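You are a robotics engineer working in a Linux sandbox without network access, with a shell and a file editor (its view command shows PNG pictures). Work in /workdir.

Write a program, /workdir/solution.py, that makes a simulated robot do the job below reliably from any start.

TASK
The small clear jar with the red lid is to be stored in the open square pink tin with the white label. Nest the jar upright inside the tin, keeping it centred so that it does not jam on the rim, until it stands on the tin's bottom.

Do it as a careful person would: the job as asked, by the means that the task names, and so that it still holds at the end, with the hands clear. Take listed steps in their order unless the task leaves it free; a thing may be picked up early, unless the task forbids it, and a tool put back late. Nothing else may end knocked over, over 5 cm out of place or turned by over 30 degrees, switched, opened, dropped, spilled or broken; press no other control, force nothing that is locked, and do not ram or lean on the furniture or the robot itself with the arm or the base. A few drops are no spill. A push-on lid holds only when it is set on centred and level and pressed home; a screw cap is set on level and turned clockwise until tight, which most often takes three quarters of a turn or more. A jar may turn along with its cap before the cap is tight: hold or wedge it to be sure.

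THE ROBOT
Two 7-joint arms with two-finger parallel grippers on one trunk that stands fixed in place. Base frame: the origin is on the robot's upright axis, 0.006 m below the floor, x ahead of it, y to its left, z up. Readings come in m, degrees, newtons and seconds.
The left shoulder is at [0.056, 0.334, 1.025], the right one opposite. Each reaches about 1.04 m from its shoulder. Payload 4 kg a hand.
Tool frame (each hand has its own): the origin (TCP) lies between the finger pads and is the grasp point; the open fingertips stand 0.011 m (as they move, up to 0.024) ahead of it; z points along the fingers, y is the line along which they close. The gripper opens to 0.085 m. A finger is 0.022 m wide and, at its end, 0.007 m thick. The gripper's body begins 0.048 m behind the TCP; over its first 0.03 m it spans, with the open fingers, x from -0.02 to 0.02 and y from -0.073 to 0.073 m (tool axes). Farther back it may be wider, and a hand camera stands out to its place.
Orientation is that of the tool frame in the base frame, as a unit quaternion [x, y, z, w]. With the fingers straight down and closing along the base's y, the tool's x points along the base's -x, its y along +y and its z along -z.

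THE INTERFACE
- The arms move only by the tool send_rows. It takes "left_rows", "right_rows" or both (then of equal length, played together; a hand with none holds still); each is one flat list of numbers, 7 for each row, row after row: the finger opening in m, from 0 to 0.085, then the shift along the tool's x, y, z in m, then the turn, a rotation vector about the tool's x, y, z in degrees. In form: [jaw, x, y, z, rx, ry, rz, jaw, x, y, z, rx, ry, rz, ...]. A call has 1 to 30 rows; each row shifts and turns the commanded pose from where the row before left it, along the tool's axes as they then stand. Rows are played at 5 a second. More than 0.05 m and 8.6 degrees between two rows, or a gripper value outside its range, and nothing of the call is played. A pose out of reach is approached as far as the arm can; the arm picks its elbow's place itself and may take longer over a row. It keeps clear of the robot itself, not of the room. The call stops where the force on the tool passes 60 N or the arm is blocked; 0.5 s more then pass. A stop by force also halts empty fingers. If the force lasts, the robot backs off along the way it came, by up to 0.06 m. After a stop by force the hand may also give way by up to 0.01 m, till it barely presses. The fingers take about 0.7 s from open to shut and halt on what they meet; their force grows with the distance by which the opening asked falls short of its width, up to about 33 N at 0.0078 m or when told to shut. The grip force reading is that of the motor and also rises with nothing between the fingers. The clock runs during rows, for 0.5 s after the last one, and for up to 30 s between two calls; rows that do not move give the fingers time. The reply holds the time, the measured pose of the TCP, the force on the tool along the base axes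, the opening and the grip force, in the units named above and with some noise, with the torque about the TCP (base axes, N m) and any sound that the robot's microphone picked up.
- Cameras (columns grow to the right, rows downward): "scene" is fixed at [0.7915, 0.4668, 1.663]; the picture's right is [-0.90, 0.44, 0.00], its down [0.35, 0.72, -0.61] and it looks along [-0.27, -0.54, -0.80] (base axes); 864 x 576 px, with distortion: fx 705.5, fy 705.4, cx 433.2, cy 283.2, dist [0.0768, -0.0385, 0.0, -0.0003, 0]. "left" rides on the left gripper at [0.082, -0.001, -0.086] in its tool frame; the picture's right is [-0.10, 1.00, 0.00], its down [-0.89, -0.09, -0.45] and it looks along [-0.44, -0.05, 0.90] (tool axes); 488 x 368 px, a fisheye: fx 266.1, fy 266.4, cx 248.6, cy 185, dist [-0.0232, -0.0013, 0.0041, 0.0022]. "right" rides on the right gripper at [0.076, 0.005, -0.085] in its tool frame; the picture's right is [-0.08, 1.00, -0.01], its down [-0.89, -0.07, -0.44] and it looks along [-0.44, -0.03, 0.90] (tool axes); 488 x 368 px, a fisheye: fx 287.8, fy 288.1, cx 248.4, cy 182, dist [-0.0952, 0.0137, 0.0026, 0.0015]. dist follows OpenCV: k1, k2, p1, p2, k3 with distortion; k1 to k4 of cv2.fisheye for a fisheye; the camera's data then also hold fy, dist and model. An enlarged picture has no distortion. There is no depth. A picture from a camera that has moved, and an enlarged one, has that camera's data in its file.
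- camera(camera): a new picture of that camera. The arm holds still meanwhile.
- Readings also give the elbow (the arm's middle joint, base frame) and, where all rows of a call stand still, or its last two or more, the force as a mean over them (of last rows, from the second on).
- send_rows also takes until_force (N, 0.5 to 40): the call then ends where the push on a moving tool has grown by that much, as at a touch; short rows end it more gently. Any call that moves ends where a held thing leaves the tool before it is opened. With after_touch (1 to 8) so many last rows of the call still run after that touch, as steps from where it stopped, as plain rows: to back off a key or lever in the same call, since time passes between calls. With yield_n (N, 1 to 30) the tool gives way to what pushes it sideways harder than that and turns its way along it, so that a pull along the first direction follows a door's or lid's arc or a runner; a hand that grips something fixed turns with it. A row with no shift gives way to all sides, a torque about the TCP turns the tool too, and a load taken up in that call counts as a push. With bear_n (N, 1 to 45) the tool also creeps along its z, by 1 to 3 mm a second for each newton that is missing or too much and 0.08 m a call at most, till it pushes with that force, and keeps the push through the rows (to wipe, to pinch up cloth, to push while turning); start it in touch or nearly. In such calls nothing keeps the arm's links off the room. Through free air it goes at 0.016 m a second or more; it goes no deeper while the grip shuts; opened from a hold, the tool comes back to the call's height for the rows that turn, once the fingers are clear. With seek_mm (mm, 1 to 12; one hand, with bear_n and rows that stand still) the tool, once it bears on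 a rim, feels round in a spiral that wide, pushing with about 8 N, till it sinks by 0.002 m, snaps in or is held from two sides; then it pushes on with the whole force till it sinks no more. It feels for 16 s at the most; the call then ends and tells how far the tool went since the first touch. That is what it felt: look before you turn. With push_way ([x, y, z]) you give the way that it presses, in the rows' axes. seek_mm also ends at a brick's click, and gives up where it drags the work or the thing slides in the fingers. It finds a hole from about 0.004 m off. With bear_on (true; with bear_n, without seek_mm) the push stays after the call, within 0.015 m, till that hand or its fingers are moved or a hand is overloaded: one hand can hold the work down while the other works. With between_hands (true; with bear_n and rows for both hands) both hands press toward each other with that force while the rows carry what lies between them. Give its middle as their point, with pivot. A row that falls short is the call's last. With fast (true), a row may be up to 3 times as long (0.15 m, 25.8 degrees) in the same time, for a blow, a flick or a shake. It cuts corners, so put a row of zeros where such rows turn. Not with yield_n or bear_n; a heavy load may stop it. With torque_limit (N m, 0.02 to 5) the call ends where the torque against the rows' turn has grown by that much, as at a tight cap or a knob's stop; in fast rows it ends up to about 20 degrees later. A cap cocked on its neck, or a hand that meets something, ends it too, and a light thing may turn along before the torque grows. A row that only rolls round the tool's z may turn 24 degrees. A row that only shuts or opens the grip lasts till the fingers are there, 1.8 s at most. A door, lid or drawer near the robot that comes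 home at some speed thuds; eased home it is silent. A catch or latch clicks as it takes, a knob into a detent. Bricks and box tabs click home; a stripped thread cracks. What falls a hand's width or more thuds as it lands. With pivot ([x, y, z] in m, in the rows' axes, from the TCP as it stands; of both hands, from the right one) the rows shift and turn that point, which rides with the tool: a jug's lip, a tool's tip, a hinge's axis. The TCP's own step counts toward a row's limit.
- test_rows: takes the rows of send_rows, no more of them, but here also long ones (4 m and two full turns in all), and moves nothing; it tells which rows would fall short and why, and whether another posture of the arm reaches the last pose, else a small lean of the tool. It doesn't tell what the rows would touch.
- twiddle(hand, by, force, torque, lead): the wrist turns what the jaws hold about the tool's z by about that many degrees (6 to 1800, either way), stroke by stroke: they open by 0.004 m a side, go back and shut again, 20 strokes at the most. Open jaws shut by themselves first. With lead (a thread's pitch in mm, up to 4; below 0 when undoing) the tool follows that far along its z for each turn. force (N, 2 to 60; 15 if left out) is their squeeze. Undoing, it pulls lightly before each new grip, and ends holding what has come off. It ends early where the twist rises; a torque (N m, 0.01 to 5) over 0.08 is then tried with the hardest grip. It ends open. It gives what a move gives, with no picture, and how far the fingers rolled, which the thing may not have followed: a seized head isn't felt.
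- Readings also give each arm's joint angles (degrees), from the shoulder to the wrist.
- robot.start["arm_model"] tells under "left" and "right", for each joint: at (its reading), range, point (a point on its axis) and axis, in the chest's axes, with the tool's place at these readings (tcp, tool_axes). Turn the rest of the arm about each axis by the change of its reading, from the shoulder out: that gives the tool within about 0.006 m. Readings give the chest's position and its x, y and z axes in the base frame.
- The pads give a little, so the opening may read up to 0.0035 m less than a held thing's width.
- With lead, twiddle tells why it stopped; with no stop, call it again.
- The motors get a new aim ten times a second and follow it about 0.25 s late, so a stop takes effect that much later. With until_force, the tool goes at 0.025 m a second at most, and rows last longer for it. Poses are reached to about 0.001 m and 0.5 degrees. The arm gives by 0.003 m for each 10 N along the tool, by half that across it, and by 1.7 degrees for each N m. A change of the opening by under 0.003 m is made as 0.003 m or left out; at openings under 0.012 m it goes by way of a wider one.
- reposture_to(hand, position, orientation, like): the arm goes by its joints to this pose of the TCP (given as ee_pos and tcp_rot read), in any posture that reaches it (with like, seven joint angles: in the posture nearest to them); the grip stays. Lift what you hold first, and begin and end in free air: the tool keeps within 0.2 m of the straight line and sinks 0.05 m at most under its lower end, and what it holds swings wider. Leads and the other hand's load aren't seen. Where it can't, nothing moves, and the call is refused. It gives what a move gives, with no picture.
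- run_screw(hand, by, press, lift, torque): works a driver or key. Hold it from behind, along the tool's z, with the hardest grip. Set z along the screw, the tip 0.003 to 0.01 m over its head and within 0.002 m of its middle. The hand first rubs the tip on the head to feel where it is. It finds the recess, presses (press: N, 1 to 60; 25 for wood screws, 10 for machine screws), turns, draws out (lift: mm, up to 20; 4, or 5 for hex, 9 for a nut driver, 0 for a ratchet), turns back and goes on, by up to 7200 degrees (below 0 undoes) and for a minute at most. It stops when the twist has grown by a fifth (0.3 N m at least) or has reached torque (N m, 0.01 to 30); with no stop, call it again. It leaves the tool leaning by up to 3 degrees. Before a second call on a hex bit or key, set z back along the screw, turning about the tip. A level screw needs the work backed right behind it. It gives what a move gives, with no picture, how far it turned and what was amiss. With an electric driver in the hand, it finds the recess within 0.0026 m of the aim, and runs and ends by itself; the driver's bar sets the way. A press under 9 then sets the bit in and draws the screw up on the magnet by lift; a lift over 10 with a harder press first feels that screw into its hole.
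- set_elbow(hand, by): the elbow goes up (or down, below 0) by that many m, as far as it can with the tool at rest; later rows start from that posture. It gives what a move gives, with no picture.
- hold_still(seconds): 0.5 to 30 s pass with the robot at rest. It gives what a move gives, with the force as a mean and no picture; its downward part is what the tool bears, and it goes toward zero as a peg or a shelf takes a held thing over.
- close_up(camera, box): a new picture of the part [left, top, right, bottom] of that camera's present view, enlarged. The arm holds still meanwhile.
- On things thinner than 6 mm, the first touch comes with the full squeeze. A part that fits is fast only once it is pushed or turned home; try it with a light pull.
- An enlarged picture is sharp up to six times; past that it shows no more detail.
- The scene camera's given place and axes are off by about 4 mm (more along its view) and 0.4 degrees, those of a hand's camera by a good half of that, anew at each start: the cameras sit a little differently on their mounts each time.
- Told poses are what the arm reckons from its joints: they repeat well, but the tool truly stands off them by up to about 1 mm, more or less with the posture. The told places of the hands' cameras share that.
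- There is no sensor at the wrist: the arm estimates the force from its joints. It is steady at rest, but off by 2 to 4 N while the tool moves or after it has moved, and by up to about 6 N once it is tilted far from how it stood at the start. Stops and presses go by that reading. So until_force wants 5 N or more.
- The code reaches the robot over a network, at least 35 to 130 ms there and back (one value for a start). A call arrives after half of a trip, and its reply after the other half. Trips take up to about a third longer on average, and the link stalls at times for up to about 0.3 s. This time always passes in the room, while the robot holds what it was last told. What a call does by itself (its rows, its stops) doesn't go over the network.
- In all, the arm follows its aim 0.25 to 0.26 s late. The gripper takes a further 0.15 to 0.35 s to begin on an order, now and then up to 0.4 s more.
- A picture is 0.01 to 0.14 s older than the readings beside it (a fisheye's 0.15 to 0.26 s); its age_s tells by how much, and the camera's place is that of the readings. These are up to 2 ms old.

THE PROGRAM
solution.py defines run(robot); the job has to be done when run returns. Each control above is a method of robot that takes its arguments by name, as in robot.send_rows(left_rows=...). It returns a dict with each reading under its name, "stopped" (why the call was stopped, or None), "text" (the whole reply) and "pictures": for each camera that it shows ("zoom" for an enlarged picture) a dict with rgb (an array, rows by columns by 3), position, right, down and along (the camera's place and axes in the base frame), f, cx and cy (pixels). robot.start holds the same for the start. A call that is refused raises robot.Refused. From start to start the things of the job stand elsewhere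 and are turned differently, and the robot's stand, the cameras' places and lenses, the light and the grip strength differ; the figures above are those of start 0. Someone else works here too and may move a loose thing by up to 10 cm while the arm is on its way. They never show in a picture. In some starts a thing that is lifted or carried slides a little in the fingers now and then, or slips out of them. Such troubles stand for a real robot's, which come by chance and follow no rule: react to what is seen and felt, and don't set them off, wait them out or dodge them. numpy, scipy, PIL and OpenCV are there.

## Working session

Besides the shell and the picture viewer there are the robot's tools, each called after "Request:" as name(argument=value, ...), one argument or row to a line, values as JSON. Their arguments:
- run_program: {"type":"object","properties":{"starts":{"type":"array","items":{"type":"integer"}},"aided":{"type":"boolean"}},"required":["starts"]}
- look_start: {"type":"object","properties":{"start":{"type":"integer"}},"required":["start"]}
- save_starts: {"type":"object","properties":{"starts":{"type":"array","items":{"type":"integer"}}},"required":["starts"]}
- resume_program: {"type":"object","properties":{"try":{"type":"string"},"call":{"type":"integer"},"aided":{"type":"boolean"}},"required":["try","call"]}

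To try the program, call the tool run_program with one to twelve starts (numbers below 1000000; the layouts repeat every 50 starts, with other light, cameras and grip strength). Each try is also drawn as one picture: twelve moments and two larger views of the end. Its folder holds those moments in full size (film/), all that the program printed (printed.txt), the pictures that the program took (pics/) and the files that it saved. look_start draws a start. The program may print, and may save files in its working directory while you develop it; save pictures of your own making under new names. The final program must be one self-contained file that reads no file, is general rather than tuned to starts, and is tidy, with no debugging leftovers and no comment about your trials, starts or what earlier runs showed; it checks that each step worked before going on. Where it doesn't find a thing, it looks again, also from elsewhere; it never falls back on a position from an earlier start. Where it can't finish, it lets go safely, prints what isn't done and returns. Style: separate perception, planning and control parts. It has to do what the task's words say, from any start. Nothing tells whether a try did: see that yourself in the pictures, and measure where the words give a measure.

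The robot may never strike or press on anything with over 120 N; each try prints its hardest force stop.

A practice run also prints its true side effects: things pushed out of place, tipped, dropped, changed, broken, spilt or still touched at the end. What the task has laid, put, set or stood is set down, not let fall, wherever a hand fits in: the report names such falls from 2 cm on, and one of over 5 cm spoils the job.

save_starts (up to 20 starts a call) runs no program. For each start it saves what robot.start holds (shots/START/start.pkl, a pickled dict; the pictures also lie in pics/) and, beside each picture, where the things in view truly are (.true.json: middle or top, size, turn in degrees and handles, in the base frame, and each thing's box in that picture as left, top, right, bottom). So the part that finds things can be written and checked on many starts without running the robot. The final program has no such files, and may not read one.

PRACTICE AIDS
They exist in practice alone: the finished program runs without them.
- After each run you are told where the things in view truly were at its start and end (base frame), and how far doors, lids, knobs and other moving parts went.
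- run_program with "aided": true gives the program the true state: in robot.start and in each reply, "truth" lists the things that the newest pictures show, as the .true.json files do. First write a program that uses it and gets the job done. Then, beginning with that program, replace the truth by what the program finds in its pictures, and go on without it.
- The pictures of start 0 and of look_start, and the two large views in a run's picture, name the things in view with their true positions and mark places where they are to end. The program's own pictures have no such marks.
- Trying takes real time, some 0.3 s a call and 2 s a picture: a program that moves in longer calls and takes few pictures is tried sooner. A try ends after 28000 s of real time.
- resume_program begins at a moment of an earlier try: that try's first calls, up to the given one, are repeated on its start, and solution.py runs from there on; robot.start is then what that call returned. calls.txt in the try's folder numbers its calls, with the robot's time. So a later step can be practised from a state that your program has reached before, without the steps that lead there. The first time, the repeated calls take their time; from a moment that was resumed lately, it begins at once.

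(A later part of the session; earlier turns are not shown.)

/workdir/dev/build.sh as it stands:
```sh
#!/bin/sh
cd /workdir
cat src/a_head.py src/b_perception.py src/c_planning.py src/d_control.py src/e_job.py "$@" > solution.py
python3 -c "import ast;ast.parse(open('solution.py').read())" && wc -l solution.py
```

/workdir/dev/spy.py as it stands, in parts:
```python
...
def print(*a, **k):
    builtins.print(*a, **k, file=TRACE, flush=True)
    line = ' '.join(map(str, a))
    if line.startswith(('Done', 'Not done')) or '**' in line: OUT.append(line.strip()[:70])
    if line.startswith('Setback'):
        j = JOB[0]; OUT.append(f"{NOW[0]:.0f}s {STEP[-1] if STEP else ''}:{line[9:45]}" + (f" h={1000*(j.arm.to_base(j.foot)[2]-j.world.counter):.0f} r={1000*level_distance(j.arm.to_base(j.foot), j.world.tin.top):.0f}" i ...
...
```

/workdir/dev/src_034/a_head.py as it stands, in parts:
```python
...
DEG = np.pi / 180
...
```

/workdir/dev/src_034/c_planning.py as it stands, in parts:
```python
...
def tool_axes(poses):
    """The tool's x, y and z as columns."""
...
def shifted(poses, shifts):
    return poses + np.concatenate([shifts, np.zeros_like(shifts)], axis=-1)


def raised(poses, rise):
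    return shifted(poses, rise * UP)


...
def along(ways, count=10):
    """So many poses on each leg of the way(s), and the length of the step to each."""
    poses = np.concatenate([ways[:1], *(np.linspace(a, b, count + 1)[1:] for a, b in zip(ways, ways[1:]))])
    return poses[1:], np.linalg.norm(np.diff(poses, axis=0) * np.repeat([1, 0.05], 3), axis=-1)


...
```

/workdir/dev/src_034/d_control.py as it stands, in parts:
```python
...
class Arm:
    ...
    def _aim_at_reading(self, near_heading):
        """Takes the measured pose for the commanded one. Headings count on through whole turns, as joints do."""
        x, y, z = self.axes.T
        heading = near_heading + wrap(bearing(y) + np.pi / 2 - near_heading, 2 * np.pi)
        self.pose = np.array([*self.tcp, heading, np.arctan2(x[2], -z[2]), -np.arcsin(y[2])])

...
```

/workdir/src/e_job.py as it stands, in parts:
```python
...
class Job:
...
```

```bash
cd /workdir && cat src/e_job.py; cat dev/spy.py; cat dev/lib.py; cat dev/ed.py
```

```text
# ---------------------------------------------------------------------------
# The job
# ---------------------------------------------------------------------------

class Setback(Exception):
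    """A step did not work. The job frees its hand, looks at things anew and tries again."""


class Job:
    def __init__(self, robot):
        self.robot = robot
        self.world = World()
        self.arm, self.idle = Arm(robot, "left"), Arm(robot, "right")
        self.lean = EASY_LEAN
        self.width = None       # of the jar, where it is held
        self.foot = None        # middle of the jar's base in tool axes, while it is held
        self.jar_axis = None    # from the lid to the base, in tool axes
        self.aloft = False      # the held jar hangs free, neither standing nor down in the tin

    def run(self):
        patience = PATIENCE
        while True:
            try:
                self.attempt()
                print("Done: the jar stands upright on the tin's bottom.")
                return
            except (Setback, self.robot.Refused) as setback:
                print(f"Setback: {setback}.")
                patience -= 1 if self.foot is not None else 3
                with suppress(self.robot.Refused):
                    self.free_hand()
                if patience <= 0:
                    print(f"Not done: the jar does not stand in the tin, as {setback}.")
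                    return

    def attempt(self):
        world = self.world
        self.locate()
        if world.jar.lying:
            self.stand_up()
            self.locate()
            if world.jar.lying:
                raise Setback("the jar lies on its side")
        if not world.jar_is_sunk():
            self.grasp()
            if not world.jar_is_over_tin():
                self.carry()
            self.enter_tin()
            self.lower()
            self.release()
        self.seat()
        self.rise()

    # Moving about

    def posts(self, arm):
        """The tall things that this arm has to go round."""
        other = self.idle if arm is self.arm else self.arm
        return [*self.world.posts(), Post(other.tcp + 0.4 * UP, 0.07, 0.04)]

    def go(self, goal, arm=None):
        """Moves an empty hand above all the low things and round the tall ones."""
        arm = arm or self.arm
        low_things = Post(self.world.clutter_height() * UP, np.inf, 0.015)
        way = arm.planner.route(arm.pose, goal, [*self.posts(arm), low_things])
        if way is None:
            raise Setback("the hand has no clear way")
        if not arm.follow(way, TRAVEL_SPEED):
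            raise Setback("the hand was held up on its way")

    def rise(self):
        """Takes the hand straight up, clear of the things."""
        rise = self.world.clutter_height() + 0.09 - self.arm.pose[2]
        if rise > 0:
            self.arm.move(raised(self.arm.pose, rise), LIFT_SPEED)

    def draw_in(self, arm):
        """Takes a hand back to its shoulder and straightens the arm, which if twisted runs into a joint's end."""
        goal = arm.planner.drawn_in(0.0)
        try:
            self.go(goal, arm)
        except Setback:
            arm.move(raised(arm.pose, max(goal[2] - arm.pose[2], 0)), LIFT_SPEED)
        if arm.tcp[2] > goal[2] - 0.08:
            with suppress(self.robot.Refused):
                arm.untwist()

    def vantage(self, target, distance, heading):
        return self.arm.planner.vantage(target, distance, heading, self.lean, self.posts(self.arm))

    def plan(self, step):
        """The poses of a planner's step, for where the things now stand."""
        cost, poses = step(self.world.jar, self.world.tin, self.lean, self.posts(self.arm))
        if cost >= IMPOSSIBLE:
            raise Setback("the hand cannot get at the things as they stand")
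        return poses

    # Finding and measuring

    def scene(self):
        return View(self.robot.camera(camera="scene")["pictures"]["scene"])

    def locate(self):
        self.survey()
        if not self.world.jar_is_over_tin():
            self.lean = self.choose_arm(Planner.lean)[1]
            self.measure_tin()
        self.measure_jar()

    def survey(self):
        """Finds the things roughly, from further places if need be."""
        for lookout in [None, *LOOKOUTS]:
            if lookout is not None:
                target = np.array([*lookout, self.world.counter])
                self.ready_arms([target])
                self.go(self.vantage(target, 0.5, bearing(target - self.arm.planner.shoulder)))
            missing = self.world.survey([self.scene(), self.arm.look(), self.idle.look()])
            if not missing:
                return
        raise Setback(f"no {' and no '.join(missing)} is to be seen")

    def choose_arm(self, step):
        """Readies the arm for which a planner's step costs less, and returns what the step gives for it."""
        world = self.world
        plans = {arm: step(arm.planner, world.jar, world.tin, world.posts()) for arm in (self.arm, self.idle)}
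        if plans[self.idle][0] < plans[self.arm][0]:
            self.arm, self.idle = self.idle, self.arm
        self.ready_arms([world.jar.top, world.tin.top])
        return plans[self.arm]

    def ready_arms(self, targets):
        """Parks the idle arm away from the targets and gives the working one a plain posture."""
        parking = self.idle.planner.parking(self.robot.start["pictures"]["scene"]["position"], targets)
        if abs(self.idle.direction - parking[3]) > 115 * DEG:
            self.draw_in(self.idle)
        try:
            self.go(parking, self.idle)
        except Setback:
            self.draw_in(self.arm)
            self.draw_in(self.idle)
            self.go(parking, self.idle)
        if self.arm.is_twisted():
            self.draw_in(self.arm)

    def watch(self, name, vantage):
        """Measures a thing from vantage(), going after it if it was moved: (camera place, Thing)."""
        for _ in range(4):
            expected = self.world.things[name]
            self.go(vantage())
            view = self.arm.look()
            self.world.add_views([view])
            rough = self.world.spot(name, view) or self.world.spot(name, self.scene())
            if rough is None:
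                break
            if level_distance(rough.top, expected.top) < 0.03:
                exact = rough if rough.lying else self.fit(name, view, rough)
                if exact:
                    self.world.things[name] = exact
                    return view.position, exact
        self.world.forget(name)
        raise Setback(f"the {name} is not where it seemed to be")

    def fit(self, name, view, rough):
        """The thing placed exactly in an enlarged part of the hand's view; or None."""
        box = view.box_around(rough.top, 0.06)
        return box and FITS[name](self.arm.look_closely(box), rough)

    def measure(self, name, vantage):
        """Two looks from different distances give a thing's place and its size."""
        for _ in range(3):
            thing = triangulate([self.watch(name, partial(vantage, distance)) for distance in (FAR, NEAR)])
            if thing:
                self.world.note_measured(name, thing)
                return
        self.world.forget(name)
        raise Setback(f"two looks at the {name} disagree")

    def measure_tin(self):
        def vantage(distance):
            poses = self.arm.planner.nesting(world.jar, world.tin, self.lean, self.posts(self.arm))[1]
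            return self.vantage(world.tin.top, distance, poses[0, 3])

        world = self.world
        self.measure("tin", vantage)

    def measure_jar(self):
        """Ends with the hand over the lid, ready to take it, unless the jar lies or is down in the tin."""
        def vantage(distance):
            if world.jar_is_sunk() or world.jar.lying:
                return self.vantage(np.array([*world.jar.top[:2], world.tin.top[2]]), distance, self.arm.pose[3])
            self.lean = self.arm.planner.lean(world.jar, world.tin, self.posts(self.arm))[1]
            if distance == NEAR:
                return self.plan(self.arm.planner.grasp)[0]
            poses = self.arm.planner.grasp(world.jar, world.tin, self.lean, self.posts(self.arm))[1]
            return self.vantage(world.jar.top, distance, poses[0, 3])

        world = self.world
        self.measure("jar", vantage)

    def check_tin(self, view):
        """Makes sure that the view does not show the tin at another place."""
        tin = self.world.seen("tin", view)
        if tin and level_distance(tin.top, self.world.tin.top) > 0.035:
            self.world.things["tin"] = tin
            raise Setback("the tin has been moved")

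    def lid_at(self, top):
        """The lid as the hand sees it from close by, about at this place."""
        lid = self.fit("jar", self.arm.look(), replace(self.world.jar, top=top))
        if lid is None or np.linalg.norm(lid.top - top) > PINCH_DEPTH:
            raise Setback("the lid is not where it belongs at the fingers")
        return lid

    def find_foot(self):
        """The held jar may have slid in the fingers. Returns by how much."""
        before = self.foot
        self.foot = self.arm.to_tool(self.lid_at(self.arm.to_base(before - self.jar_axis)).top) + self.jar_axis
        return np.linalg.norm(self.foot - before)

    # Handling the jar

    def take_hold(self, radius, foot):
        """Shuts the fingers on a part of the jar with this nominal radius."""
        self.width, self.foot, self.aloft = 2 * radius * self.world.jar.scale, foot, False
        self.arm.set_jaw(0.0)
        self.check_grip()

    def holds_jar(self):
        return abs(self.arm.opening - self.width) < 0.005

    def check_grip(self):
        if not self.holds_jar():
            raise Setback("the jar is not in the fingers")

    def take_along(self, poses, speed):
        arrived = self.arm.follow(poses, speed)
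        self.check_grip()
        if not arrived:
            raise Setback("the hand was held up with the jar")

    def stand_up(self):
        """Takes a jar that has fallen over by its body, and sets it upright on bare counter."""
        cost, (pick, *way, put) = self.choose_arm(partial(Planner.righting, hazard_at=self.world.hazards()))
        if cost >= IMPOSSIBLE:
            raise Setback("the jar lies where no hand can stand it up")
        arm, jar = self.arm, self.world.jar
        self.go(raised(pick, TIN_HEIGHT))
        if not arm.feel(pick, FEEL_SPEED):
            raise Setback("the fingers did not get round the lying jar")
        self.take_hold(JAR_RADIUS, arm.to_tool(jar.top - JAR_HEIGHT * jar.axis))
        self.take_along(way, CARRY_SPEED)
        arm.feel(raised(put, -0.01), CREEP_SPEED)
        self.release()
        self.rise()

    def grasp(self):
        arm, jar = self.arm, self.world.jar
        for gap in (PINCH_DEPTH + 0.005, 0.0):
            if not arm.feel(raised(grasp_poses(jar, arm.pose[3], self.lean)[1], gap), FEEL_SPEED):
                raise Setback("the fingers did not get round the lid")
            jar = self.lid_at(jar.top)
        arm.move(shifted(arm.pose, jar.top - arm.to_base(pinch_point(self.lean))), FEEL_SPEED)
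        self.jar_axis = -jar.scale * JAR_HEIGHT * UP @ arm.axes
        self.take_hold(LID_RADIUS, pinch_point(self.lean) + self.jar_axis)

    def carry(self):
        """Takes the jar low over the counter to beside the tin, then up and over its mouth."""
        arm, world = self.arm, self.world
        over = self.plan(arm.planner.nesting)[0]
        lifted = raised(arm.pose, max(world.counter + CARRY_HEIGHT - arm.to_base(self.foot)[2], 0.01))
        way = arm.planner.carry(lifted, over, world.tin, self.posts(arm), world.hazards())
        if way is None:
            raise Setback("the jar has no clear way to the tin")
        self.check_tin(self.scene())
        self.take_along([lifted], LIFT_SPEED)
        self.aloft = True
        self.take_along(way, CARRY_SPEED)
        self.check_tin(self.scene())
        if self.find_foot() > PINCH_DEPTH / 2:
            raise Setback("the jar has slid too far in the fingers")
        over = pose_at(self.foot, world.tin.top + RIM_GAP * UP, *over[3:])
        self.take_along([raised(arm.pose, over[2] - arm.pose[2])], CARRY_SPEED)
        self.take_along([over], CARRY_SPEED)
        self.check_tin(self.scene())

    def depth(self):
        """How far the held jar's base is below the tin's rim."""
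        return self.world.tin.top[2] - self.arm.to_base(self.foot)[2]

    def enter_tin(self):
        """Gets the jar's base through the tin's neck, where it passes only upright and at certain turns."""
        arm = self.arm
        self.find_foot()
        sag = arm.to_base(self.foot) - arm.pose[:3] - tool_axes(arm.pose) @ self.foot
        mouth, heading, lean = self.world.tin.top - sag, *arm.pose[3:5]
        for twist in TWISTS:
            passes = partial(self.passes_neck, mouth, heading + twist)
            if passes(lean) or (not self.aloft and self.rock(passes, lean)):
                return
        raise Setback("the jar catches on the tin's rim")

    def passes_neck(self, mouth, heading, lean):
        """Eases the jar off what it touches, turns it like this and feels down into the mouth."""
        arm = self.arm
        clear = mouth - max(-0.006, self.depth() - 0.004) * UP
        self.take_along([pose_at(self.foot, clear, *arm.pose[3:])], FEEL_SPEED)
        self.take_along([pose_at(self.foot, clear, heading, lean)], FEEL_SPEED)
        passed = arm.feel(raised(arm.pose, self.depth() - NECK_END), CREEP_SPEED, [TOUCH_FORCE])
        self.check_grip()
        if not passed:
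            self.find_foot()
        self.aloft = self.depth() < NECK_START
        return passed

    def rock(self, passes, lean):
        """A jar that wedges in the neck hangs askew. It is leant the way that lets it deeper."""
        step = ROCK
        for _ in range(ROCKS):
            before, lean = self.depth(), lean + step
            if passes(lean):
                return True
            if self.depth() < before:
                step = -step
        return False

    def lower(self):
        """Lowers the jar until the fingers meet the tin's corners."""
        def fingers_at(height):
            return raised(arm.pose, self.world.tin.top[2] + height - arm.to_base(fingertip(TIP_ON_LID))[2])

        arm = self.arm
        went_down = arm.feel(fingers_at(0.004), FEEL_SPEED, [TOUCH_FORCE, TOUCH_FORCE, PUSH_FORCE])
        self.check_grip()
        if not went_down:
            raise Setback("the jar sticks on its way down")
        met_nothing = arm.feel(fingers_at(-0.018), CREEP_SPEED, [TOUCH_FORCE])
        self.check_grip()
        if met_nothing:
            raise Setback("the fingers did not meet the tin")

    def release(self):
        """Opens just enough to free the lid, so that the fingers do not wedge in the tin."""
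        self.world.jar_left_at(self.arm.to_base(self.foot))
        self.foot = None
        self.arm.set_jaw(min(self.arm.opening + RELEASE_GAP, JAW_OPEN))
        self.arm.move(raised(self.arm.pose, 0.06), LIFT_SPEED)
        self.arm.set_jaw(JAW_OPEN)

    def seat(self):
        """Makes sure that the jar is down: by sight, or else by a push with the fingertips."""
        arm, world = self.arm, self.world
        self.go(self.vantage(world.tin.top, NEAR, arm.pose[3]))
        view = arm.look()
        lid = self.fit("jar", view, world.jar)
        if lid is None:
            raise Setback("the lid is not to be seen in the tin")
        world.things["jar"] = lid
        rim = self.fit("tin", view, replace(world.tin, top=np.array([*lid.top[:2], world.tin.top[2]])))
        if not (rim and world.jar_is_sunk()):
            raise Setback("the jar is not down in the tin")
        if world.jar.top[2] < world.nested_height() + 0.003:
            return
        tip = fingertip(TIP_WHEN_SHUT)
        over = pose_at(tip, world.jar.top + 0.015 * UP, *arm.pose[3:])
        arm.set_jaw(0.0)
        self.go(raised(over, 0.03))
        arm.move(over, LIFT_SPEED)
        arm.feel(raised(over, world.nested_height() - world.jar.top[2] - 0.023), CREEP_SPEED, [PUSH_FORCE])
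        reached = arm.to_base(tip)[2]
        if reached > world.nested_height() + 0.004:
            raise Setback("the jar sticks above the tin's bottom")

    def free_hand(self):
        """Sets a held jar down, on bare counter if it hangs free, and lifts the open hand."""
        arm, world = self.arm, self.world
        if self.foot is not None:
            if self.holds_jar() and self.aloft:
                lifted = raised(arm.pose, RIM_GAP)
                drop = arm.to_base(self.foot)[2] + RIM_GAP - world.counter
                spot = arm.planner.resting(lifted, drop, world.tin, self.posts(arm), world.hazards())
                arm.follow([lifted, spot], LIFT_SPEED)
            if self.holds_jar():
                arm.feel(raised(arm.pose, world.counter - 0.008 - arm.to_base(self.foot)[2]), FEEL_SPEED)
            self.release()
        self.rise()
        arm.set_jaw(JAW_OPEN)


def run(robot):
    Job(robot).run()


# ---- development logging ----
import pickle, time, traceback
np.set_printoptions(precision=1, suppress=True, linewidth=200)
import builtins
TRACE = open('trace.txt', 'w'); OUT = []
def print(*a, **k):
    builtins.print(*a, **k, file=TRACE, flush=True)
    line = ' '.join(map(str, a))
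    if line.startswith(('Done', 'Not done')) or '**' in line: OUT.append(line.strip()[:70])
    if line.startswith('Setback'):
        j = JOB[0]; OUT.append(f"{NOW[0]:.0f}s {STEP[-1] if STEP else ''}:{line[9:45]}" + (f" h={1000*(j.arm.to_base(j.foot)[2]-j.world.counter):.0f} r={1000*level_distance(j.arm.to_base(j.foot), j.world.tin.top):.0f}" if j.foot is not None else '')); STEP.clear()
STEP = []; HELD = []
K = {}; LOG = []; NOW = [0.0]; LAST = {}
def top_of(n):
    t = K[{'jar': 'trim jar', 'tin': 'tea tin'}[n]]; return np.array([*t['centre'][:2], t['foot_top_z'][1]])
class Spy:
    def __init__(s, r):
        s.r = r; s.start = r.start; s.Refused = r.Refused; s.note(r.start); s.st = r.start
    def note(s, rep):
        NOW[0] = rep.get('t', NOW[0])
        for t in rep.get('truth') or []:
            o = K.get(t['name'])
            if o and 'centre' in t and t['name'] != 'enamel mug' and (t['name'] != 'trim jar' or not HELD) and np.linalg.norm(np.subtract(o['centre'], t['centre'])) > 0.004:
                print(f"   ** t={NOW[0]} {t['name']} moved {1000*np.subtract(t['centre'], o['centre'])} since t={LAST[t['name']]}")
            K[t['name']] = t; LAST[t['name']] = NOW[0]
    def __getattr__(s, n):
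        def call(**k):
            rep = getattr(s.r, n)(**k); s.note(rep)
            if rep.get('pictures'): LOG.append((n, k, rep, {a: b for a, b in s.st.items() if a not in ('pictures', 'truth')}, dict(K)))
            else: s.st = rep
            if JOB[0] and JOB[0].foot is not None: HELD.append(1)
            if n == 'send_rows':
                h = 'left' if 'left_rows' in k else 'right'
                extra = [l.split(';')[0].replace('the force on the tool changed by as much as was asked', 'force') for l in rep['text'].split('\n') if not l.startswith(('t:', 'left_', 'right_', 'chest', 'left joints', 'right joints'))]
                if extra: print(f"   t={NOW[0]} F={rep[h+'_contact_force']} o={rep[h+'_opening']}", ' | '.join(extra)[:200])
            return rep
        return call
def traced(name, after=None):
    old = getattr(Job, name)
    def new(self, *a, **k):
        STEP.append(name); r = old(self, *a, **k); STEP.pop()
        try: print(f"t={NOW[0]} {name}", after(self, r, *a) if after and (K or name in ('choose_arm',)) else '')
        except Exception as e: print(name, 'trace failed', repr(e))
        return r
    setattr(Job, name, new)
def err(n, t): return f"{n} err {1000*(t.top-top_of(n))} s={t.scale:.4f}" + (f" yaw {wrap(t.yaw/DEG-K['tea tin']['yaw'],90):.1f}" if n == 'tin' else f" tilt {K['trim jar']['tilt']}")
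traced('survey', lambda j, r: err('jar', j.world.jar) + ' ' + err('tin', j.world.tin) + f" flask {j.world.flask is not None and 100*j.world.flask[:2]} {K.get('flask cup', {}).get('centre')}")
traced('choose_arm', lambda j, r, s: f"{j.arm.hand} cost {r[0]:.1f} park {j.idle.pose[3]/DEG:.0f}")
traced('fit', lambda j, r, n, *a: err(n, r) if r else 'FAILED')
traced('measure', lambda j, r, n, *a: err(n, j.world.things[n]) + f" cam {j.arm.camera_score:.2f} {1000*j.arm.camera_shift}")
traced('find_foot', lambda j, r: f"off {1000*Rotation.from_rotvec([0,-j.lean,0]).inv().apply(j.foot-j.jar_axis-pinch_point(j.lean))} lean {j.lean/DEG:.0f} o={j.arm.opening} g={j.arm.reading[j.arm.hand+'_grasp_force']} q={j.arm.reading[j.arm.hand+'_joint angles']}")
traced('draw_in', lambda j, r, a: f'{a.hand} {a.joints/DEG} {a.pose[3]/DEG:.0f}')
traced('grasp'); traced('carry'); traced('release')
traced('enter_tin', lambda j, r: f"depth {1000*j.depth():.1f} offdiag {wrap(j.arm.pose[3]/DEG-K['tea tin']['yaw']-45,90):.0f}")
def fall(j, r):
    j.arm.look()
    return f"depth {1000*j.depth():.1f} FALL {1000*(K['trim jar']['foot_top_z'][0]-K['tea tin']['foot_top_z'][0]-0.004):.0f}"
traced('lower', fall)
traced('seat', lambda j, r: f"over nested {1000*(j.world.jar.top[2]-j.world.nested_height()):.1f}")
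_feel = Arm.feel
def feel(self, *a, **k):
    r = _feel(self, *a, **k)
    if JOB[0].foot is not None and not r:
        d = JOB[0].depth(); self.robot.camera(camera=self.hand); J, T = K['trim jar'], K['tea tin']
        R = Rotation.from_rotvec(-self.pose[3]*UP); w = JOB[0].world
        print(f"      felt at depth {1000*d:.1f} true {1000*(T['centre'][2]+.0565-J['centre'][2]+.0475):.0f} off {R.apply(1000*np.subtract(J['centre'], T['centre']))[:2]} jar-hand {R.apply(1000*(J['centre']-self.to_base(JOB[0].foot)))[:2]} tin-est {R.apply(1000*(T['centre']-w.tin.top))[:2]} tilt {J['tilt']} {T.get('tilt')} relyaw {(J['yaw']-T['yaw'])%18:.0f} tinyaw {T['yaw']} head {self.pose[3]/DEG:.1f} lean {self.pose[4]/DEG:.1f}")
    return r
Arm.feel = feel
JOB = [None]
_aim = Arm._aim_at_reading
def aim(self, h):
    if hasattr(self, 'pose') and not self.reading.get('stopped'): print(f"      re-aim, tracking error {1000*(self.tcp-self.pose[:3])} q={self.joints/DEG}")
    _aim(self, h)
Arm._aim_at_reading = aim
_carry = Planner.carry
def carry(self, start, over, tin, posts, hz):
    way = _carry(self, start, over, tin, posts, hz); w = JOB[0].world
    c = (w.jar.top+w.tin.top)/2; st = np.arange(-.36, .36, .003); plane = np.stack(np.broadcast_arrays(c[0]-st[:, None], c[1]-st, w.counter), axis=-1)
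    im = w.views[0].sample(w.views[0].rgb, plane)[..., ::-1]*0.7; im[..., 2] += 50*hz(plane); im = im.clip(0, 255).astype(np.uint8).copy()
    px = lambda p: (int((c[1]-p[1]+.36)/.003), int((c[0]-p[0]+.36)/.003))
    if way is not None: cv2.polylines(im, [np.array([px(p) for p in (start, *way, over)])], False, (0, 255, 255), 1); cv2.circle(im, px(way[-1]), 11, (0, 255, 255))
    cv2.imwrite(f'map{int(NOW[0]):04d}.png', im); return way
Planner.carry = carry
def run(robot):
    t0 = time.process_time()
    try:
        JOB[0] = Job(Spy(robot)); JOB[0].run()
    finally:
        pickle.dump(LOG, open('log.pkl', 'wb')); builtins.print(' | '.join(OUT))
import pickle,glob,sys,numpy as np,types,cv2
np.set_printoptions(precision=1,suppress=True,linewidth=200)
src=''.join(open(f'/workdir/src/{f}.py').read() for f in 'a_head b_perception c_planning d_control e_job'.split())
S=types.ModuleType('S'); sys.modules['S']=S; exec(src,S.__dict__)
def mont(ims,cols,w,h,path):
    t=[cv2.resize(i,(w,h),interpolation=cv2.INTER_AREA) for i in ims]
    t+=[np.zeros((h,w,3),np.uint8)]*(-len(t)%cols)
    cv2.imwrite(path,np.vstack([np.hstack(t[i:i+cols]) for i in range(0,len(t),cols)]))
def sub(p,a,b):
    s=open(p).read(); assert s.count(a)==1,(p,a,s.count(a)); open(p,'w').write(s.replace(a,b))
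def between(p,a,b,new):
    s=open(p).read(); i=s.index(a); j=s.index(b,i+1) if b else len(s); open(p,'w').write(s[:i]+new+s[j:])
H,P,L,C,J=[f'/workdir/src/{f}.py' for f in 'a_head b_perception c_planning d_control e_job'.split()]
```

```bash
cd /workdir && ls runs/035_start30 runs/035_start30/pics; cat runs/035_start30/calls.txt | cut -c1-160; cat runs/035_start30/printed.txt | head; cat runs/035_start30/pics/012_right.json; cat dev/t_find.py dev/t_coarse.py
```

```text
runs/035_start30:
calls.txt
film
film.png
pics
printed.txt
solution.py

runs/035_start30/pics:
000_left.json
000_left.png
000_right.json
000_right.png
000_scene.json
000_scene.png
001_scene.json
001_scene.png
003_left.json
003_left.png
005_right.json
005_right.png
012_right.json
012_right.png
013_scene.json
013_scene.png
015_scene.json
015_scene.png
017_right.json
017_right.png
019_left.json
019_left.png
1 0.1 s camera
2 1.1 s hold_still
3 1.2 s camera
4 2.7 s hold_still
5 2.7 s camera
6 10.5 s send_rows
7 12.2 s send_rows
8 17.6 s send_rows
9 18.7 s hold_still
10 18.7 s camera
11 19.0 s camera
12 20.3 s send_rows
13 20.4 s camera
14 21.4 s hold_still
15 21.5 s camera
16 22.6 s hold_still
17 22.7 s camera
Setback: the tin is not where it seemed to be.
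Traceback (most recent call last):
  File "solution.py", line 1330, in run
    Job(robot).run()
    ~~~~~~~~~~~~~~^^
  File "solution.py", line 964, in run
{"position": [0.7697, -0.1563, 1.1737], "right": [0.6858, -0.7272, 0.0283], "down": [-0.5782, -0.5681, -0.5856], "along": [0.442, 0.3852, -0.8101], "f": 259.4, "cx": 246.3, "cy": 184.1, "fy": 259.7, "dist": [-0.0466, 0.0064, 0.0049, 0.002], "model": "fisheye", "age_s": 0.216}import sys; sys.path.insert(0,'/workdir/dev')
import os; os.environ['OMP_NUM_THREADS']='1'
from lib import *
import json
from multiprocessing import Pool
cv2.setNumThreads(1)
def views(f):
    if f.endswith('start.pkl'):
        s=pickle.load(open(f,'rb')); d=json.load(open(glob.glob(f[:-9]+'pics/*scene*.true.json')[0])); K={t['name']:t for t in (d if isinstance(d,list) else d['things'])}
        return [(c,p,K) for c,p in s['pictures'].items()]
    L=pickle.load(open(f,'rb')); return [(k['camera'],r['pictures'][k['camera']],K) for n,k,r,st,K in L[:3]]
def one(f):
    out=[]
    for c,p,K in views(f):
        v=S.View(p); W=S.World(); row=[]
        for n,F in(('tea tin',W._tins(v)),('trim jar',W._lids(v))):
            t=K[n]; xy=t.get('centre') or t.get('middle')
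            row+=[max([s for s,o in F if S.level_distance(o.top,xy)<.06],default=0),max([s for s,o in F if S.level_distance(o.top,xy)>=.06],default=0)]
        out.append((f.split('/')[-2],c,*row))
    return out
if __name__=='__main__':
    R=sum(Pool().map(one,sorted(glob.glob('/workdir/shots/*/start.pkl'))+[f for f in glob.glob('/workdir/runs/0*/log.pkl') if int(f.split('start')[1].split('/')[0])>=50 and f.split('/')[-2]>='018']),[])
    for cam in('scene','left','right'):
        A=np.array([r[2:] for r in R if r[1]==cam]); print(cam,len(A))
        for k,n in enumerate(['tin true','tin false','jar true','jar false']): print('  ',n,np.round(100*(np.sort(A[:,k])[:10] if k%2==0 and cam=='scene' else np.sort(A[:,k])[::-1][:10])).astype(int))
import json,pickle,time
exec(open('src/a_head.py').read()+open('src/b_perception.py').read())
for s in range(30):
    d=pickle.load(open(f'shots/{s}/start.pkl','rb'))
    T={t['name']:t for c in ('scene','left','right') for t in json.load(open(f'shots/{s}/pics/000_{c}.true.json'))['things']}
    V={c:View(p) for c,p in d['pictures'].items()}
    f=lambda L,n:' '.join(f"{sc:.2f}@{1000*level_distance(t.top,T[n]['centre']):.0f}" for sc,t in L[:2])
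    t0=time.time()
    fl=find_flask(V.values(),0.8); ft=T.get('flask cup')
    print(s,'LID',' | '.join(f(find_lids(v,[0.895]),'trim jar') for v in V.values()),' TIN',' | '.join(f(find_tins(v,0.913),'tea tin') for v in V.values()),' FL',None if fl is None else (round(1000*level_distance(fl,ft['centre'])) if ft else fl[:2].round(2)))
print(time.time()-t0)
```

```bash
cd /workdir && sh dev/build.sh dev/spy.py; cat runs/035_start34/calls.txt | cut -c1-200 | head -70
```

```text
1421 solution.py
1 0.2 s camera
2 1.3 s hold_still
3 1.3 s camera
4 2.7 s hold_still
5 2.8 s camera
6 10.6 s send_rows
7 12.3 s send_rows
8 17.2 s send_rows
9 18.3 s hold_still
10 18.4 s camera
11 18.6 s close_up
12 20.5 s send_rows
13 21.5 s hold_still
14 21.6 s camera
15 23.8 s send_rows
16 24.8 s hold_still
17 24.9 s camera
18 25.2 s close_up
19 27.8 s send_rows
20 28.8 s hold_still
21 28.9 s camera
22 29.2 s close_up
23 31.2 s send_rows
24 32.3 s hold_still
25 32.3 s camera
26 32.7 s close_up
27 35.2 s send_rows
28 36.3 s hold_still
29 36.3 s camera
30 36.7 s close_up
31 39.3 s send_rows
32 40.4 s hold_still
33 40.4 s camera
34 40.8 s close_up
35 43.9 s send_rows
36 45.0 s hold_still
37 45.0 s camera
38 45.1 s close_up
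39 47.1 s send_rows
40 48.1 s hold_still
41 48.2 s camera
42 48.3 s close_up
43 49.0 s send_rows
44 51.3 s send_rows
45 53.9 s camera
46 55.6 s send_rows
47 60.7 s send_rows
48 60.8 s camera
49 62.0 s hold_still
50 62.0 s camera
51 62.1 s close_up
52 63.9 s send_rows
53 65.4 s send_rows
54 66.5 s hold_still
55 67.6 s send_rows
56 68.6 s hold_still
57 71.1 s send_rows
58 72.5 s send_rows
59 74.0 s send_rows
60 75.4 s send_rows
61 76.4 s hold_still
62 78.2 s send_rows
63 79.3 s send_rows
64 79.4 s camera
65 80.5 s hold_still
66 80.5 s camera
67 81.6 s hold_still
68 81.7 s camera
69 83.2 s send_rows
70 87.3 s send_rows
```

Request:
run_program(
  starts=[30,34],
  aided=true,
)

```text
start 30: the program ran to its end; ended at 175 s after 117 calls; force stops 0; side effects: none; picture: runs/036_start30/film.png
truly, at the start (base frame, m): trim jar middle [0.794, 0.215, 0.843], turned -44.0 degrees; tea tin middle [0.909, -0.027, 0.852], turned -82.0 degrees
truly, at the end (base frame, m): trim jar middle [0.908, -0.025, 0.847], turned -53.0 degrees; tea tin middle [0.908, -0.026, 0.852], turned -80.0 degrees; flask cup middle [0.979, 0.099, 1.027], turned -36.0 degrees; vacuum flask middle [0.979, 0.099, 0.922], turned -36.0 degrees; sponge middle [0.737, 0.066, 0.812]; enamel mug middle [1.074, 0.016, 0.835], turned 91.0 degrees; lid middle [0.95, -0.236, 0.804], turned 12.0 degrees; enamel mug middle [1.154, 0.137, 0.835], turned -32.0 degrees; enamel mug middle [1.128, -0.196, 0.835], turned 122.0 degrees; teaspoon middle [0.783, -0.36, 0.802], turned 23.0 degrees
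truly, parts that move: kettle lid turns from 0 (shut) to 82 (open) degrees: -0 at the start, -0 to -0 on the way, -0 at the end; lunch box lid turns from 0 (shut) to 105 (open) degrees: -0 at the start, -0 to -0 on the way, -0 at the end
49s carry:the hand was held up with the jar. h=44 r=113 | Done: the jar stands upright on the tin's bottom.

start 34: the program ran to its end; ended at 78 s after 63 calls; force stops 0; side effects: none; picture: runs/036_start34/film.png
truly, at the start (base frame, m): trim jar middle [0.794, 0.238, 0.848], turned 42.0 degrees; tea tin middle [0.879, 0.079, 0.857], turned 88.0 degrees
truly, at the end (base frame, m): trim jar middle [0.88, 0.08, 0.852], turned 6.0 degrees; tea tin middle [0.88, 0.08, 0.857], turned 88.0 degrees; flask cup middle [0.956, 0.258, 1.032], turned 18.0 degrees; vacuum flask middle [0.956, 0.258, 0.927], turned 18.0 degrees; sponge middle [0.739, 0.155, 0.816]; enamel mug middle [1.07, 0.202, 0.84], turned -13.0 degrees; lid middle [0.941, -0.128, 0.809], turned 42.0 degrees; enamel mug middle [1.129, 0.095, 0.84], turned 102.0 degrees; teaspoon middle [0.75, -0.203, 0.807], turned -48.0 degrees; enamel mug middle [1.114, -0.094, 0.84], turned 111.0 degrees
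Done: the jar stands upright on the tin's bottom.
```

```bash
cd /workdir && cat runs/036_start30/trace.txt | cut -c1-260; echo; cat runs/036_start34/trace.txt | cut -c1-260
```

```text
t=2.5 survey jar err [-4.1  3.5  5. ] s=1.0000 tilt 0 tin err [-3.5  3.5  5. ] s=1.0000 yaw -2.0 flask [95.4  9.6] None
t=11.9 choose_arm right cost 1.8 park 55
t=18.4 fit tin err [-0.2  0.   0.4] s=1.0000 yaw 0.3
t=21.6 fit tin err [-0.3  0.2  0.2] s=1.0000 yaw 0.5
t=21.6 measure tin err [-0.2  0.3 -0. ] s=1.0013 yaw 0.5 cam 0.84 [-0.4 -3.9 -2.6]
t=26.2 fit jar err [-0.   0.1 -0.1] s=1.0000 tilt 0
t=29.4 fit jar err [-1.  -0.   0.1] s=1.0000 tilt 0
t=29.4 measure jar err [-1.1 -0.2  0.8] s=0.9959 tilt 0 cam 0.84 [-0.4 -3.9 -2.6]
t=33.9 fit jar err [-1.  -0.2  0.6] s=0.9959 tilt 0
t=37.1 fit jar err [-1.2  0.2  1.1] s=0.9959 tilt 0
t=40.3 grasp 
   t=48.2 F=[1.1, -0.3, -3.1] o=0.0567 right hand out of reach, approached as far as the arm can: row 14 (row 14: joint 7 at its end (1 is at the shoulder)
      re-aim, tracking error [ 0.6 17.  -0. ] q=[ -4.4  84.  -87.   54.8 -92.8 -30.9 175.4]
Setback: the hand was held up with the jar.
   t=55.9 F=[1.1, 1.0, 0.6] o=0.0567 stopped in row 18 (right hand): force
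   t=57.2 F=[0.8, 1.2, 0.7] o=0.0567 stopped in row 2 (right hand): force
      felt at depth 111.6 true 113 off [ 75.6 157.7] jar-hand [ 0.4 -0.5] tin-est [-0.1 -0.3] tilt 0 0 relyaw 13 tinyaw -82.0 head 47.8 lean 60.3
t=62.1 release 
t=67.1 survey jar err [-0.7  0.2  1.2] s=0.9959 tilt 0 tin err [-0.7  5.8 -0. ] s=1.0013 yaw 4.0 flask [97.8 10.4] [0.979, 0.099, 1.027]
      re-aim, tracking error [1.1 1.8 7.6] q=[-117.3   32.1 -115.6   78.4 -148.2 -113.5  136.6]
      re-aim, tracking error [ 0.1 -0.1 -0.5] q=[-127.5    2.9 -126.6   81.     2.3  100.8    1.4]
t=85.3 draw_in left [-127.5    2.9 -126.6   81.     2.3  100.8    1.4] -0
      re-aim, tracking error [253.4  -0.4   0.1] q=[-21.6  -1.7 -19.4 105.2  -6.2  21.3   6.7]
      re-aim, tracking error [-253.6    0.1   -0.3] q=[ -5.   -2.6  -3.5  81.9  -0.1 100.5   1.7]
t=100.8 draw_in right [ -5.   -2.6  -3.5  81.9  -0.1 100.5   1.7] 0
      re-aim, tracking error [ 0.  -0.1 -0.2] q=[-127.2    3.1 -126.5   81.1    2.5  100.7    1. ]
t=111.5 draw_in left [-127.2    3.1 -126.5   81.1    2.5  100.7    1. ] 0
t=111.5 choose_arm left cost 1.4 park -55
t=116.1 fit tin err [0.1 1.5 0.8] s=1.0013 yaw 0.7
t=119.3 fit tin err [0.5 0.9 0.5] s=1.0013 yaw 0.6
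t=119.3 measure tin err [0.7 0.8 0. ] s=1.0045 yaw 0.6 cam 0.74 [-1.   1.9 -1.6]
t=123.4 fit jar err [-0.1  1.3  1.2] s=0.9959 tilt 0
t=126.7 fit jar err [-0.4  0.7  1.6] s=0.9959 tilt 0
t=126.7 measure jar err [-0.4  0.9  1.7] s=0.9952 tilt 0 cam 0.74 [-1.   1.9 -1.6]
t=130.4 fit jar err [-0.7  0.8  1.6] s=0.9952 tilt 0
t=133.6 fit jar err [-0.5  0.8  1.6] s=0.9952 tilt 0
t=136.3 grasp 
t=145.6 fit jar err [-0.2  0.7  0.8] s=0.9952 tilt 0
t=145.6 find_foot off [ 1.1  0.1 -0.3] lean 57 o=0.057 g=23.0 q=[-142.0, -57.2, -139.0, 73.7, -106.7, 21.2, 80.6]
t=150.2 carry 
t=151.5 fit jar err [-0.2  0.5  1.2] s=0.9952 tilt 0
t=151.5 find_foot off [ 1.2 -0.4 -0.1] lean 57 o=0.057 g=22.9 q=[-151.3, -60.7, -139.3, 44.5, -79.7, 40.7, 57.0]
t=157.9 enter_tin depth 27.8 offdiag 1
   t=163.6 F=[1.6, 0.2, -2.5] o=0.057 stopped in row 11 (left hand): force
      felt at depth 79.5 true 81 off [0. 0.] jar-hand [ 0.2 -1.1] tin-est [-0.1 -1.1] tilt 0 0 relyaw 9 tinyaw -80.0 head -34.7 lean 57.0
t=163.6 lower depth 79.5 FALL 28
t=170.4 release 
t=172.8 fit jar err [0.6 0.  0.6] s=0.9952 tilt 0
t=172.8 fit tin err [ 0.6  0.7 -0.3] s=1.0045 yaw -0.1
t=172.8 seat over nested -1.1
Done: the jar stands upright on the tin's bottom.

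t=2.7 survey jar err [1.6 4.  0. ] s=1.0000 tilt 0 tin err [2.5 2.5 0. ] s=1.0000 yaw 2.0 flask [93.8 25.6] None
t=12.2 choose_arm left cost 0.9 park -55
t=18.2 fit tin err [ 0.8  1.1 -0. ] s=1.0000 yaw 0.4
t=21.6 fit tin err [0.6 0.9 0.1] s=1.0000 yaw 0.5
t=21.6 measure tin err [0.6 1.  0.2] s=0.9994 yaw 0.5 cam 0.72 [-1.9  1.4 -1.6]
t=25.4 fit jar err [ 0.3  0.5 -0.6] s=1.0000 tilt 0
t=28.8 fit jar err [-0.6  0.1  0.5] s=1.0000 tilt 0
t=28.8 measure jar err [-0.8  0.2  1.6] s=0.9933 tilt 0 cam 0.72 [-1.9  1.4 -1.6]
t=32.6 fit jar err [-0.7  0.4  1.3] s=0.9933 tilt 0
t=35.8 fit jar err [-0.6  0.5  0.7] s=0.9933 tilt 0
t=39.1 grasp 
t=48.4 fit jar err [-0.1  0.9  1.1] s=0.9933 tilt 0
t=48.4 find_foot off [ 0.1 -0.  -0.2] lean 48 o=0.0571 g=39.1 q=[4.7, 48.8, -0.4, 70.4, -46.9, 21.4, 59.8]
t=52.2 carry 
t=53.5 fit jar err [-0.1  1.1  0.5] s=0.9933 tilt 0
t=53.5 find_foot off [-0.5 -0.1 -0.4] lean 48 o=0.0571 g=39.4 q=[7.9, 54.7, 2.1, 41.9, -38.9, 48.7, 54.0]
t=59.9 enter_tin depth 28.1 offdiag 4
   t=65.9 F=[1.6, -1.7, -1.3] o=0.0571 stopped in row 12 (left hand): force
      felt at depth 80.4 true 82 off [0. 0.] jar-hand [ 0.8 -0.4] tin-est [ 1.  -0.5] tilt 0 0 relyaw 9 tinyaw 87.0 head -44.3 lean 47.9
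t=65.9 lower depth 80.2 FALL 27
t=72.1 release 
t=75.1 fit jar err [0.4 0.8 0.6] s=0.9933 tilt 0
t=75.1 fit tin err [0.3 0.8 0.2] s=0.9994 yaw 0.1
t=75.1 seat over nested -0.9
Done: the jar stands upright on the tin's bottom.
```

```bash
cd /workdir && cat runs/036_start30/calls.txt | sed -n 20,85p | tr '\n' ';'; echo; cat dev/t_joints.py; cat dev/t_plan.py; cd dev; python - <<'E'
from lib import *
for r in ['036_start30']:
    L=pickle.load(open(f'/workdir/runs/{r}/log.pkl','rb'))
    for n,k,rep,st,K in L:
        if n=='camera' and k['camera']!='scene':
            h=k['camera']; print(st.get('t'),h,np.array(st[h+'_joint angles']),np.array(st[h+'_ee_pos'])*100,np.array(st[h+'_elbow'])*100)
s=pickle.load(open('/workdir/shots/0/start.pkl','rb'))
import pprint; pprint.pprint(s['arm_model'],width=200,compact=True)
E
```

```text
20 28.4 s send_rows;21 29.4 s hold_still;22 29.5 s camera;23 29.8 s close_up;24 32.9 s send_rows;25 33.9 s hold_still;26 34.0 s camera;27 34.1 s close_up;28 36.0 s send_rows;29 37.1 s hold_still;30 37.2 s camera;31 37.2 s close_up;32 38.0 s send_rows;33 40.3 s send_rows;34 42.6 s camera;35 44.1 s send_rows;36 48.2 s send_rows;37 49.2 s hold_still;38 51.5 s send_rows;39 55.9 s send_rows;40 57.2 s send_rows;41 57.3 s camera;42 58.8 s send_rows;43 60.6 s send_rows;44 62.1 s send_rows;45 63.7 s send_rows;46 64.8 s send_rows;47 64.9 s camera;48 66.0 s hold_still;49 66.0 s camera;50 67.1 s hold_still;51 67.1 s camera;52 73.6 s send_rows;53 74.6 s hold_still;54 77.9 s send_rows;55 85.3 s reposture_to;56 87.7 s send_rows;57 96.1 s reposture_to;58 100.8 s reposture_to;59 104.0 s send_rows;60 105.1 s send_rows;61 111.5 s reposture_to;62 115.0 s send_rows;63 116.1 s hold_still;64 116.2 s camera;65 116.4 s close_up;66 118.3 s send_rows;67 119.3 s hold_still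;68 119.4 s camera;69 119.7 s close_up;70 122.3 s send_rows;71 123.4 s hold_still;72 123.5 s camera;73 123.8 s close_up;74 125.6 s send_rows;75 126.7 s hold_still;76 126.7 s camera;77 127.0 s close_up;78 129.4 s send_rows;79 130.4 s hold_still;80 130.5 s camera;81 130.6 s close_up;82 132.6 s send_rows;83 133.6 s hold_still;84 133.7 s camera;85 133.7 s close_up;
from lib import *
import os
R=[]
for d in sorted(glob.glob('../runs/0*_start*')):
    n=int(d.split('start')[1])
    if not os.path.exists(d+'/log.pkl') or int(d.split('/')[-1][:3])<19: continue
    L=pickle.load(open(d+'/log.pkl','rb')); s=pickle.load(open(f'../shots/{n%50}/start.pkl','rb')); last=None
    for _,k,rep,st,K in L:
        if st['t']==last: continue
        last=st['t']
        for h in ('left','right'):
            P=S.Planner(s,h); ax=S.Rotation.from_quat(st[h+'_tcp_rot']).as_matrix()
            if ax[2,0]<0.1: continue
            w=st[h+'_ee_pos']-P.hand*ax[:,2]; span=np.linalg.norm(w-P.shoulder); line=(w-P.shoulder)/span
            al=(span**2+P.upper_arm**2-P.forearm**2)/(2*span); el=P.shoulder+al*line+np.sqrt(max(P.upper_arm**2-al**2,0))*S.unit(S.UP-line*line[2])
            f=S.unit(w-el); R.append((d[8:],st['t'],h,S.unit(f*f[2]-S.UP)@ax[:,2],np.arcsin(ax[2,0])/S.DEG,*st[h+'_joint angles']))
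pickle.dump(R,open('/tmp/joints.pkl','wb'))
A=np.array([r[3:] for r in R])
for lo in np.arange(-.3,.6,.05):
    m=(A[:,0]>=lo)&(A[:,0]<lo+.05)
    if m.any(): print(f"{lo:.2f} n={m.sum()} |q3| {np.percentile(abs(A[m,4]),[50,100])} |q5| {np.percentile(abs(A[m,6]),[50,100])} q6 {np.percentile(A[m,7],[0,50])}")
seen=set()
for r in R:
    if (abs(r[9])>90 or r[10]<0) and r[0] not in seen: seen.add(r[0]); print(r[:3],np.array(r[3:]))
print(len({r[0] for r in R}))
from lib import *
from multiprocessing import Pool
import json
def one(s):
    d=pickle.load(open(f'../shots/{s}/start.pkl','rb'))
    w=S.World(); miss=w.survey([S.View(d['pictures'][c]) for c in('scene','left','right')])
    if miss: return f"{s} missing {miss}"
    o=[]
    for h in('left','right'):
        P=S.Planner(d,h); c,l=P.lean(w.jar,w.tin,w.posts()); cg,g=P.grasp(w.jar,w.tin,l,w.posts()); cn,n=P.nesting(w.jar,w.tin,l,w.posts())
        o.append((c,f"{h[0]} c={c:.1f}({cg:.1f},{cn:.1f}) lean {l/S.DEG:.0f} hj {(g[0,3]-S.bearing(w.jar.top-P.shoulder))/S.DEG:.0f} ht {(n[0,3]-S.bearing(w.tin.top-P.shoulder))/S.DEG:.0f} od {S.wrap((n[0,3]-w.tin.yaw)/S.DEG-45,90):.0f} dj {S.level_distance(w.jar.top,P.shoulder):.2f}"))
    return f"{s} "+min(o)[1]+f"   other {max(o)[0]:.1f}"
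if __name__=='__main__': print('\n'.join(Pool(2).map(one,range(30))))
1.1 left [-50.4  17.3 -85.8  81.7  17.3  96.7 146.8] [ 38.5  25.2 115.7] [ 12.7  42.9 142.8]
2.5 right [  5.3  16.3 -28.1  79.5   7.6  86.1 147. ] [ 43.5 -14.9 109.9] [ 17.6 -32.5 142.9]
18.4 right [-11.3  40.5 -21.7  75.4 -49.2  31.3  80.4] [ 79.  -14.  105.7] [ 32.5 -38.9 134.6]
21.6 right [ -5.9  58.  -22.1  60.9 -46.5  30.8  84.2] [85.4 -9.3 94.8] [ 41.3 -37.2 125. ]
26.2 right [  7.9  41.9 -47.3  94.1 -62.6 -24.8  82.3] [ 65.5  11.5 103. ] [ 33.6 -29.9 134.1]
29.4 right [ 21.9  63.5 -37.1  58.3 -84.4 -18.7 111.5] [78.6 20.9 94.7] [ 41.  -19.6 121.6]
33.9 right [ 22.5  65.6 -34.9  59.5 -73.6 -17.2  99.9] [78.6 20.9 91.4] [ 41.5 -19.  120.2]
37.1 right [ 22.2  68.  -35.6  59.9 -65.4 -17.7  93. ] [78.6 20.8 88.9] [ 42.2 -18.9 118.6]
57.2 right [  1.1  88.3 -87.   55.4 -77.8 -29.3 162.2] [83.5 12.7 88.9] [ 48.1 -33.4 104.4]
66.0 right [  2.8  80.1 -92.6  50.6 -87.3 -38.9 169.9] [83.5 12.8 99.9] [ 47.4 -32.2 110.3]
67.1 left [-150.7    6.6 -102.    80.6    6.4  100.6   -5.1] [ 22.2  57.1 119.3] [  1.7  33.9 144.4]
116.1 left [-154.9  -35.6 -157.8   79.8  -70.4   29.9   72.3] [ 77.7   6.2 106.1] [ 27.6  20.9 136.5]
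119.3 left [-148.4  -54.2 -144.6   69.6  -92.6   34.5   81.4] [83.8  2.  95.3] [ 34.4  13.6 126.8]
123.4 left [-135.3  -27.6 -132.4  110.5 -115.9   24.7  108.1] [ 68.4  17.5 103.5] [ 19.   17.8 139.5]
126.7 left [-147.2  -50.5 -140.9   84.4 -115.5   24.8   96.7] [83.4 13.8 95. ] [ 32.6  13.9 128.9]
130.4 left [-145.6  -54.8 -138.4   85.6 -124.6   27.3  102.3] [83.3 13.7 91.5] [ 33.6  12.1 126.4]
133.6 left [-145.1  -57.8 -137.3   86.  -129.8   29.3  105.5] [83.4 13.8 89. ] [ 34.5  11.2 124.5]
145.6 left [-142.   -57.2 -139.    73.7 -106.7   21.2   80.6] [85.6  5.4 93.5] [ 33.    9.8 124.9]
151.5 left [-151.3  -60.7 -139.3   44.5  -79.7   40.7   57. ] [ 90.1  -2.1 101.9] [ 37.6  13.9 122.7]
163.6 left [-150.8  -66.2 -142.2   51.2  -94.    35.2   74. ] [90.1 -2.1 92.1] [ 38.9  12.7 119.1]
164.8 left [-150.8  -66.2 -142.2   51.2  -94.    35.2   74. ] [90.1 -2.1 92.1] [ 38.9  12.7 119.1]
172.8 left [-147.3  -55.3 -142.3   72.8 -104.2   36.    91.3] [83.8  2.1 94.7] [ 34.4  12.8 126.1]
{'left': {'at': [-42.97, 23.31, -88.2, 82.45, 23.54, 96.15, 137.71],
          'axis': [[0.0, 0.0, -1.0], [-0.6816, 0.7317, 0.0], [0.2896, 0.2697, 0.9184], [0.6502, 0.6487, -0.3955], [0.7344, -0.67, 0.1084], [0.6739, 0.7389, 0.0016], [0.002, 0.0003, -1.0]],
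          'point': [[0.06, 0.33, -0.1284], [0.0563, 0.3339, 0.0], [0.1129, 0.3953, 0.1932], [0.1697, 0.448, 0.3889], [0.3186, 0.3042, 0.414], [0.3963, 0.2331, 0.4255], [0.3965, 0.233, 0.2581]],
          'range': [[-175.0, 175.0], [-126.0, 126.0], [-175.0, 175.0], [2.0, 145.0], [-175.0, 175.0], [-117.0, 117.0], [-175.0, 175.0]],
          'slides': [False, False, False, False, False, False, False],
          'tcp': [0.3968, 0.233, 0.116],
          'tool_axes': [[-1.0, 0.0014, -0.002], [0.0014, 1.0, 0.0003], [0.002, 0.0003, -1.0]]},
 'right': {'at': [36.75, 12.01, -2.9, 67.01, 0.64, 100.91, 140.59],
           'axis': [[0.0, 0.0, 1.0], [-0.5983, 0.8013, 0.0], [-0.1667, -0.1244, -0.9781], [-0.6372, 0.7707, 0.0105], [-0.7578, -0.624, -0.1907], [-0.6356, 0.7721, -0.0004], [-0.0014, -0.0006, 1.0]],
           'point': [[0.06, -0.33, -0.1284], [0.0632, -0.3343, 0.0], [0.1021, -0.3132, 0.2058], [0.1331, -0.2821, 0.4116], [0.287, -0.1472, 0.4514], [0.3672, -0.0809, 0.4717],
                     [0.3673, -0.0807, 0.3042]],
           'range': [[-175.0, 175.0], [-126.0, 126.0], [-175.0, 175.0], [2.0, 145.0], [-175.0, 175.0], [-117.0, 117.0], [-175.0, 175.0]],
           'slides': [False, False, False, False, False, False, False],
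           'tcp': [0.3675, -0.0806, 0.1622],
           'tool_axes': [[-1.0, -0.0008, -0.0014], [-0.0008, 1.0, 0.0006], [0.0014, 0.0006, -1.0]]}}
```

```bash
cd /workdir && cat > dev/exp1.py <<'E'


import time
np.set_printoptions(precision=1, suppress=True, linewidth=200)
def run(robot):
    j = Job(robot); arm = j.idle
    print(arm.hand, arm.pose[:3]*100, arm.pose[3:]/DEG, arm.joints/DEG)
    arm._aim_at_reading(0.5)
    def rows_of(poses, count):
        rows, last = [], arm.pose
        for pose in along(np.array([arm.pose, *poses]), count)[0]:
            axes = tool_axes(last)
            turn = Rotation.from_matrix(axes.T @ tool_axes(pose)).as_rotvec()
            rows += [arm.jaw, *(pose - last)[:3] @ axes, *turn / DEG]; last = pose
        return [float(v) for v in rows]
    def test(poses, count):
        t=time.time(); r = robot.test_rows(right_rows=rows_of(poses, count)); print(round(time.time()-t,2), {k: v for k, v in r.items() if k != 'pictures'})
    p = arm.pose
    test([raised(p, 0.05)], 3)
    low = raised(p, -0.01)
    b = np.array([0.85, 0.08, low[2], 45*DEG, p[4], 0])
    for c in (1, 5, 15):
        test([low, b], c)
    test([shifted(p, np.array([0.4,0,0]))], 5)
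    r = robot.set_elbow(hand='right', by=0.2); print(r['text'])
E
sh dev/build.sh dev/exp1.py
```

```text
1355 solution.py
```

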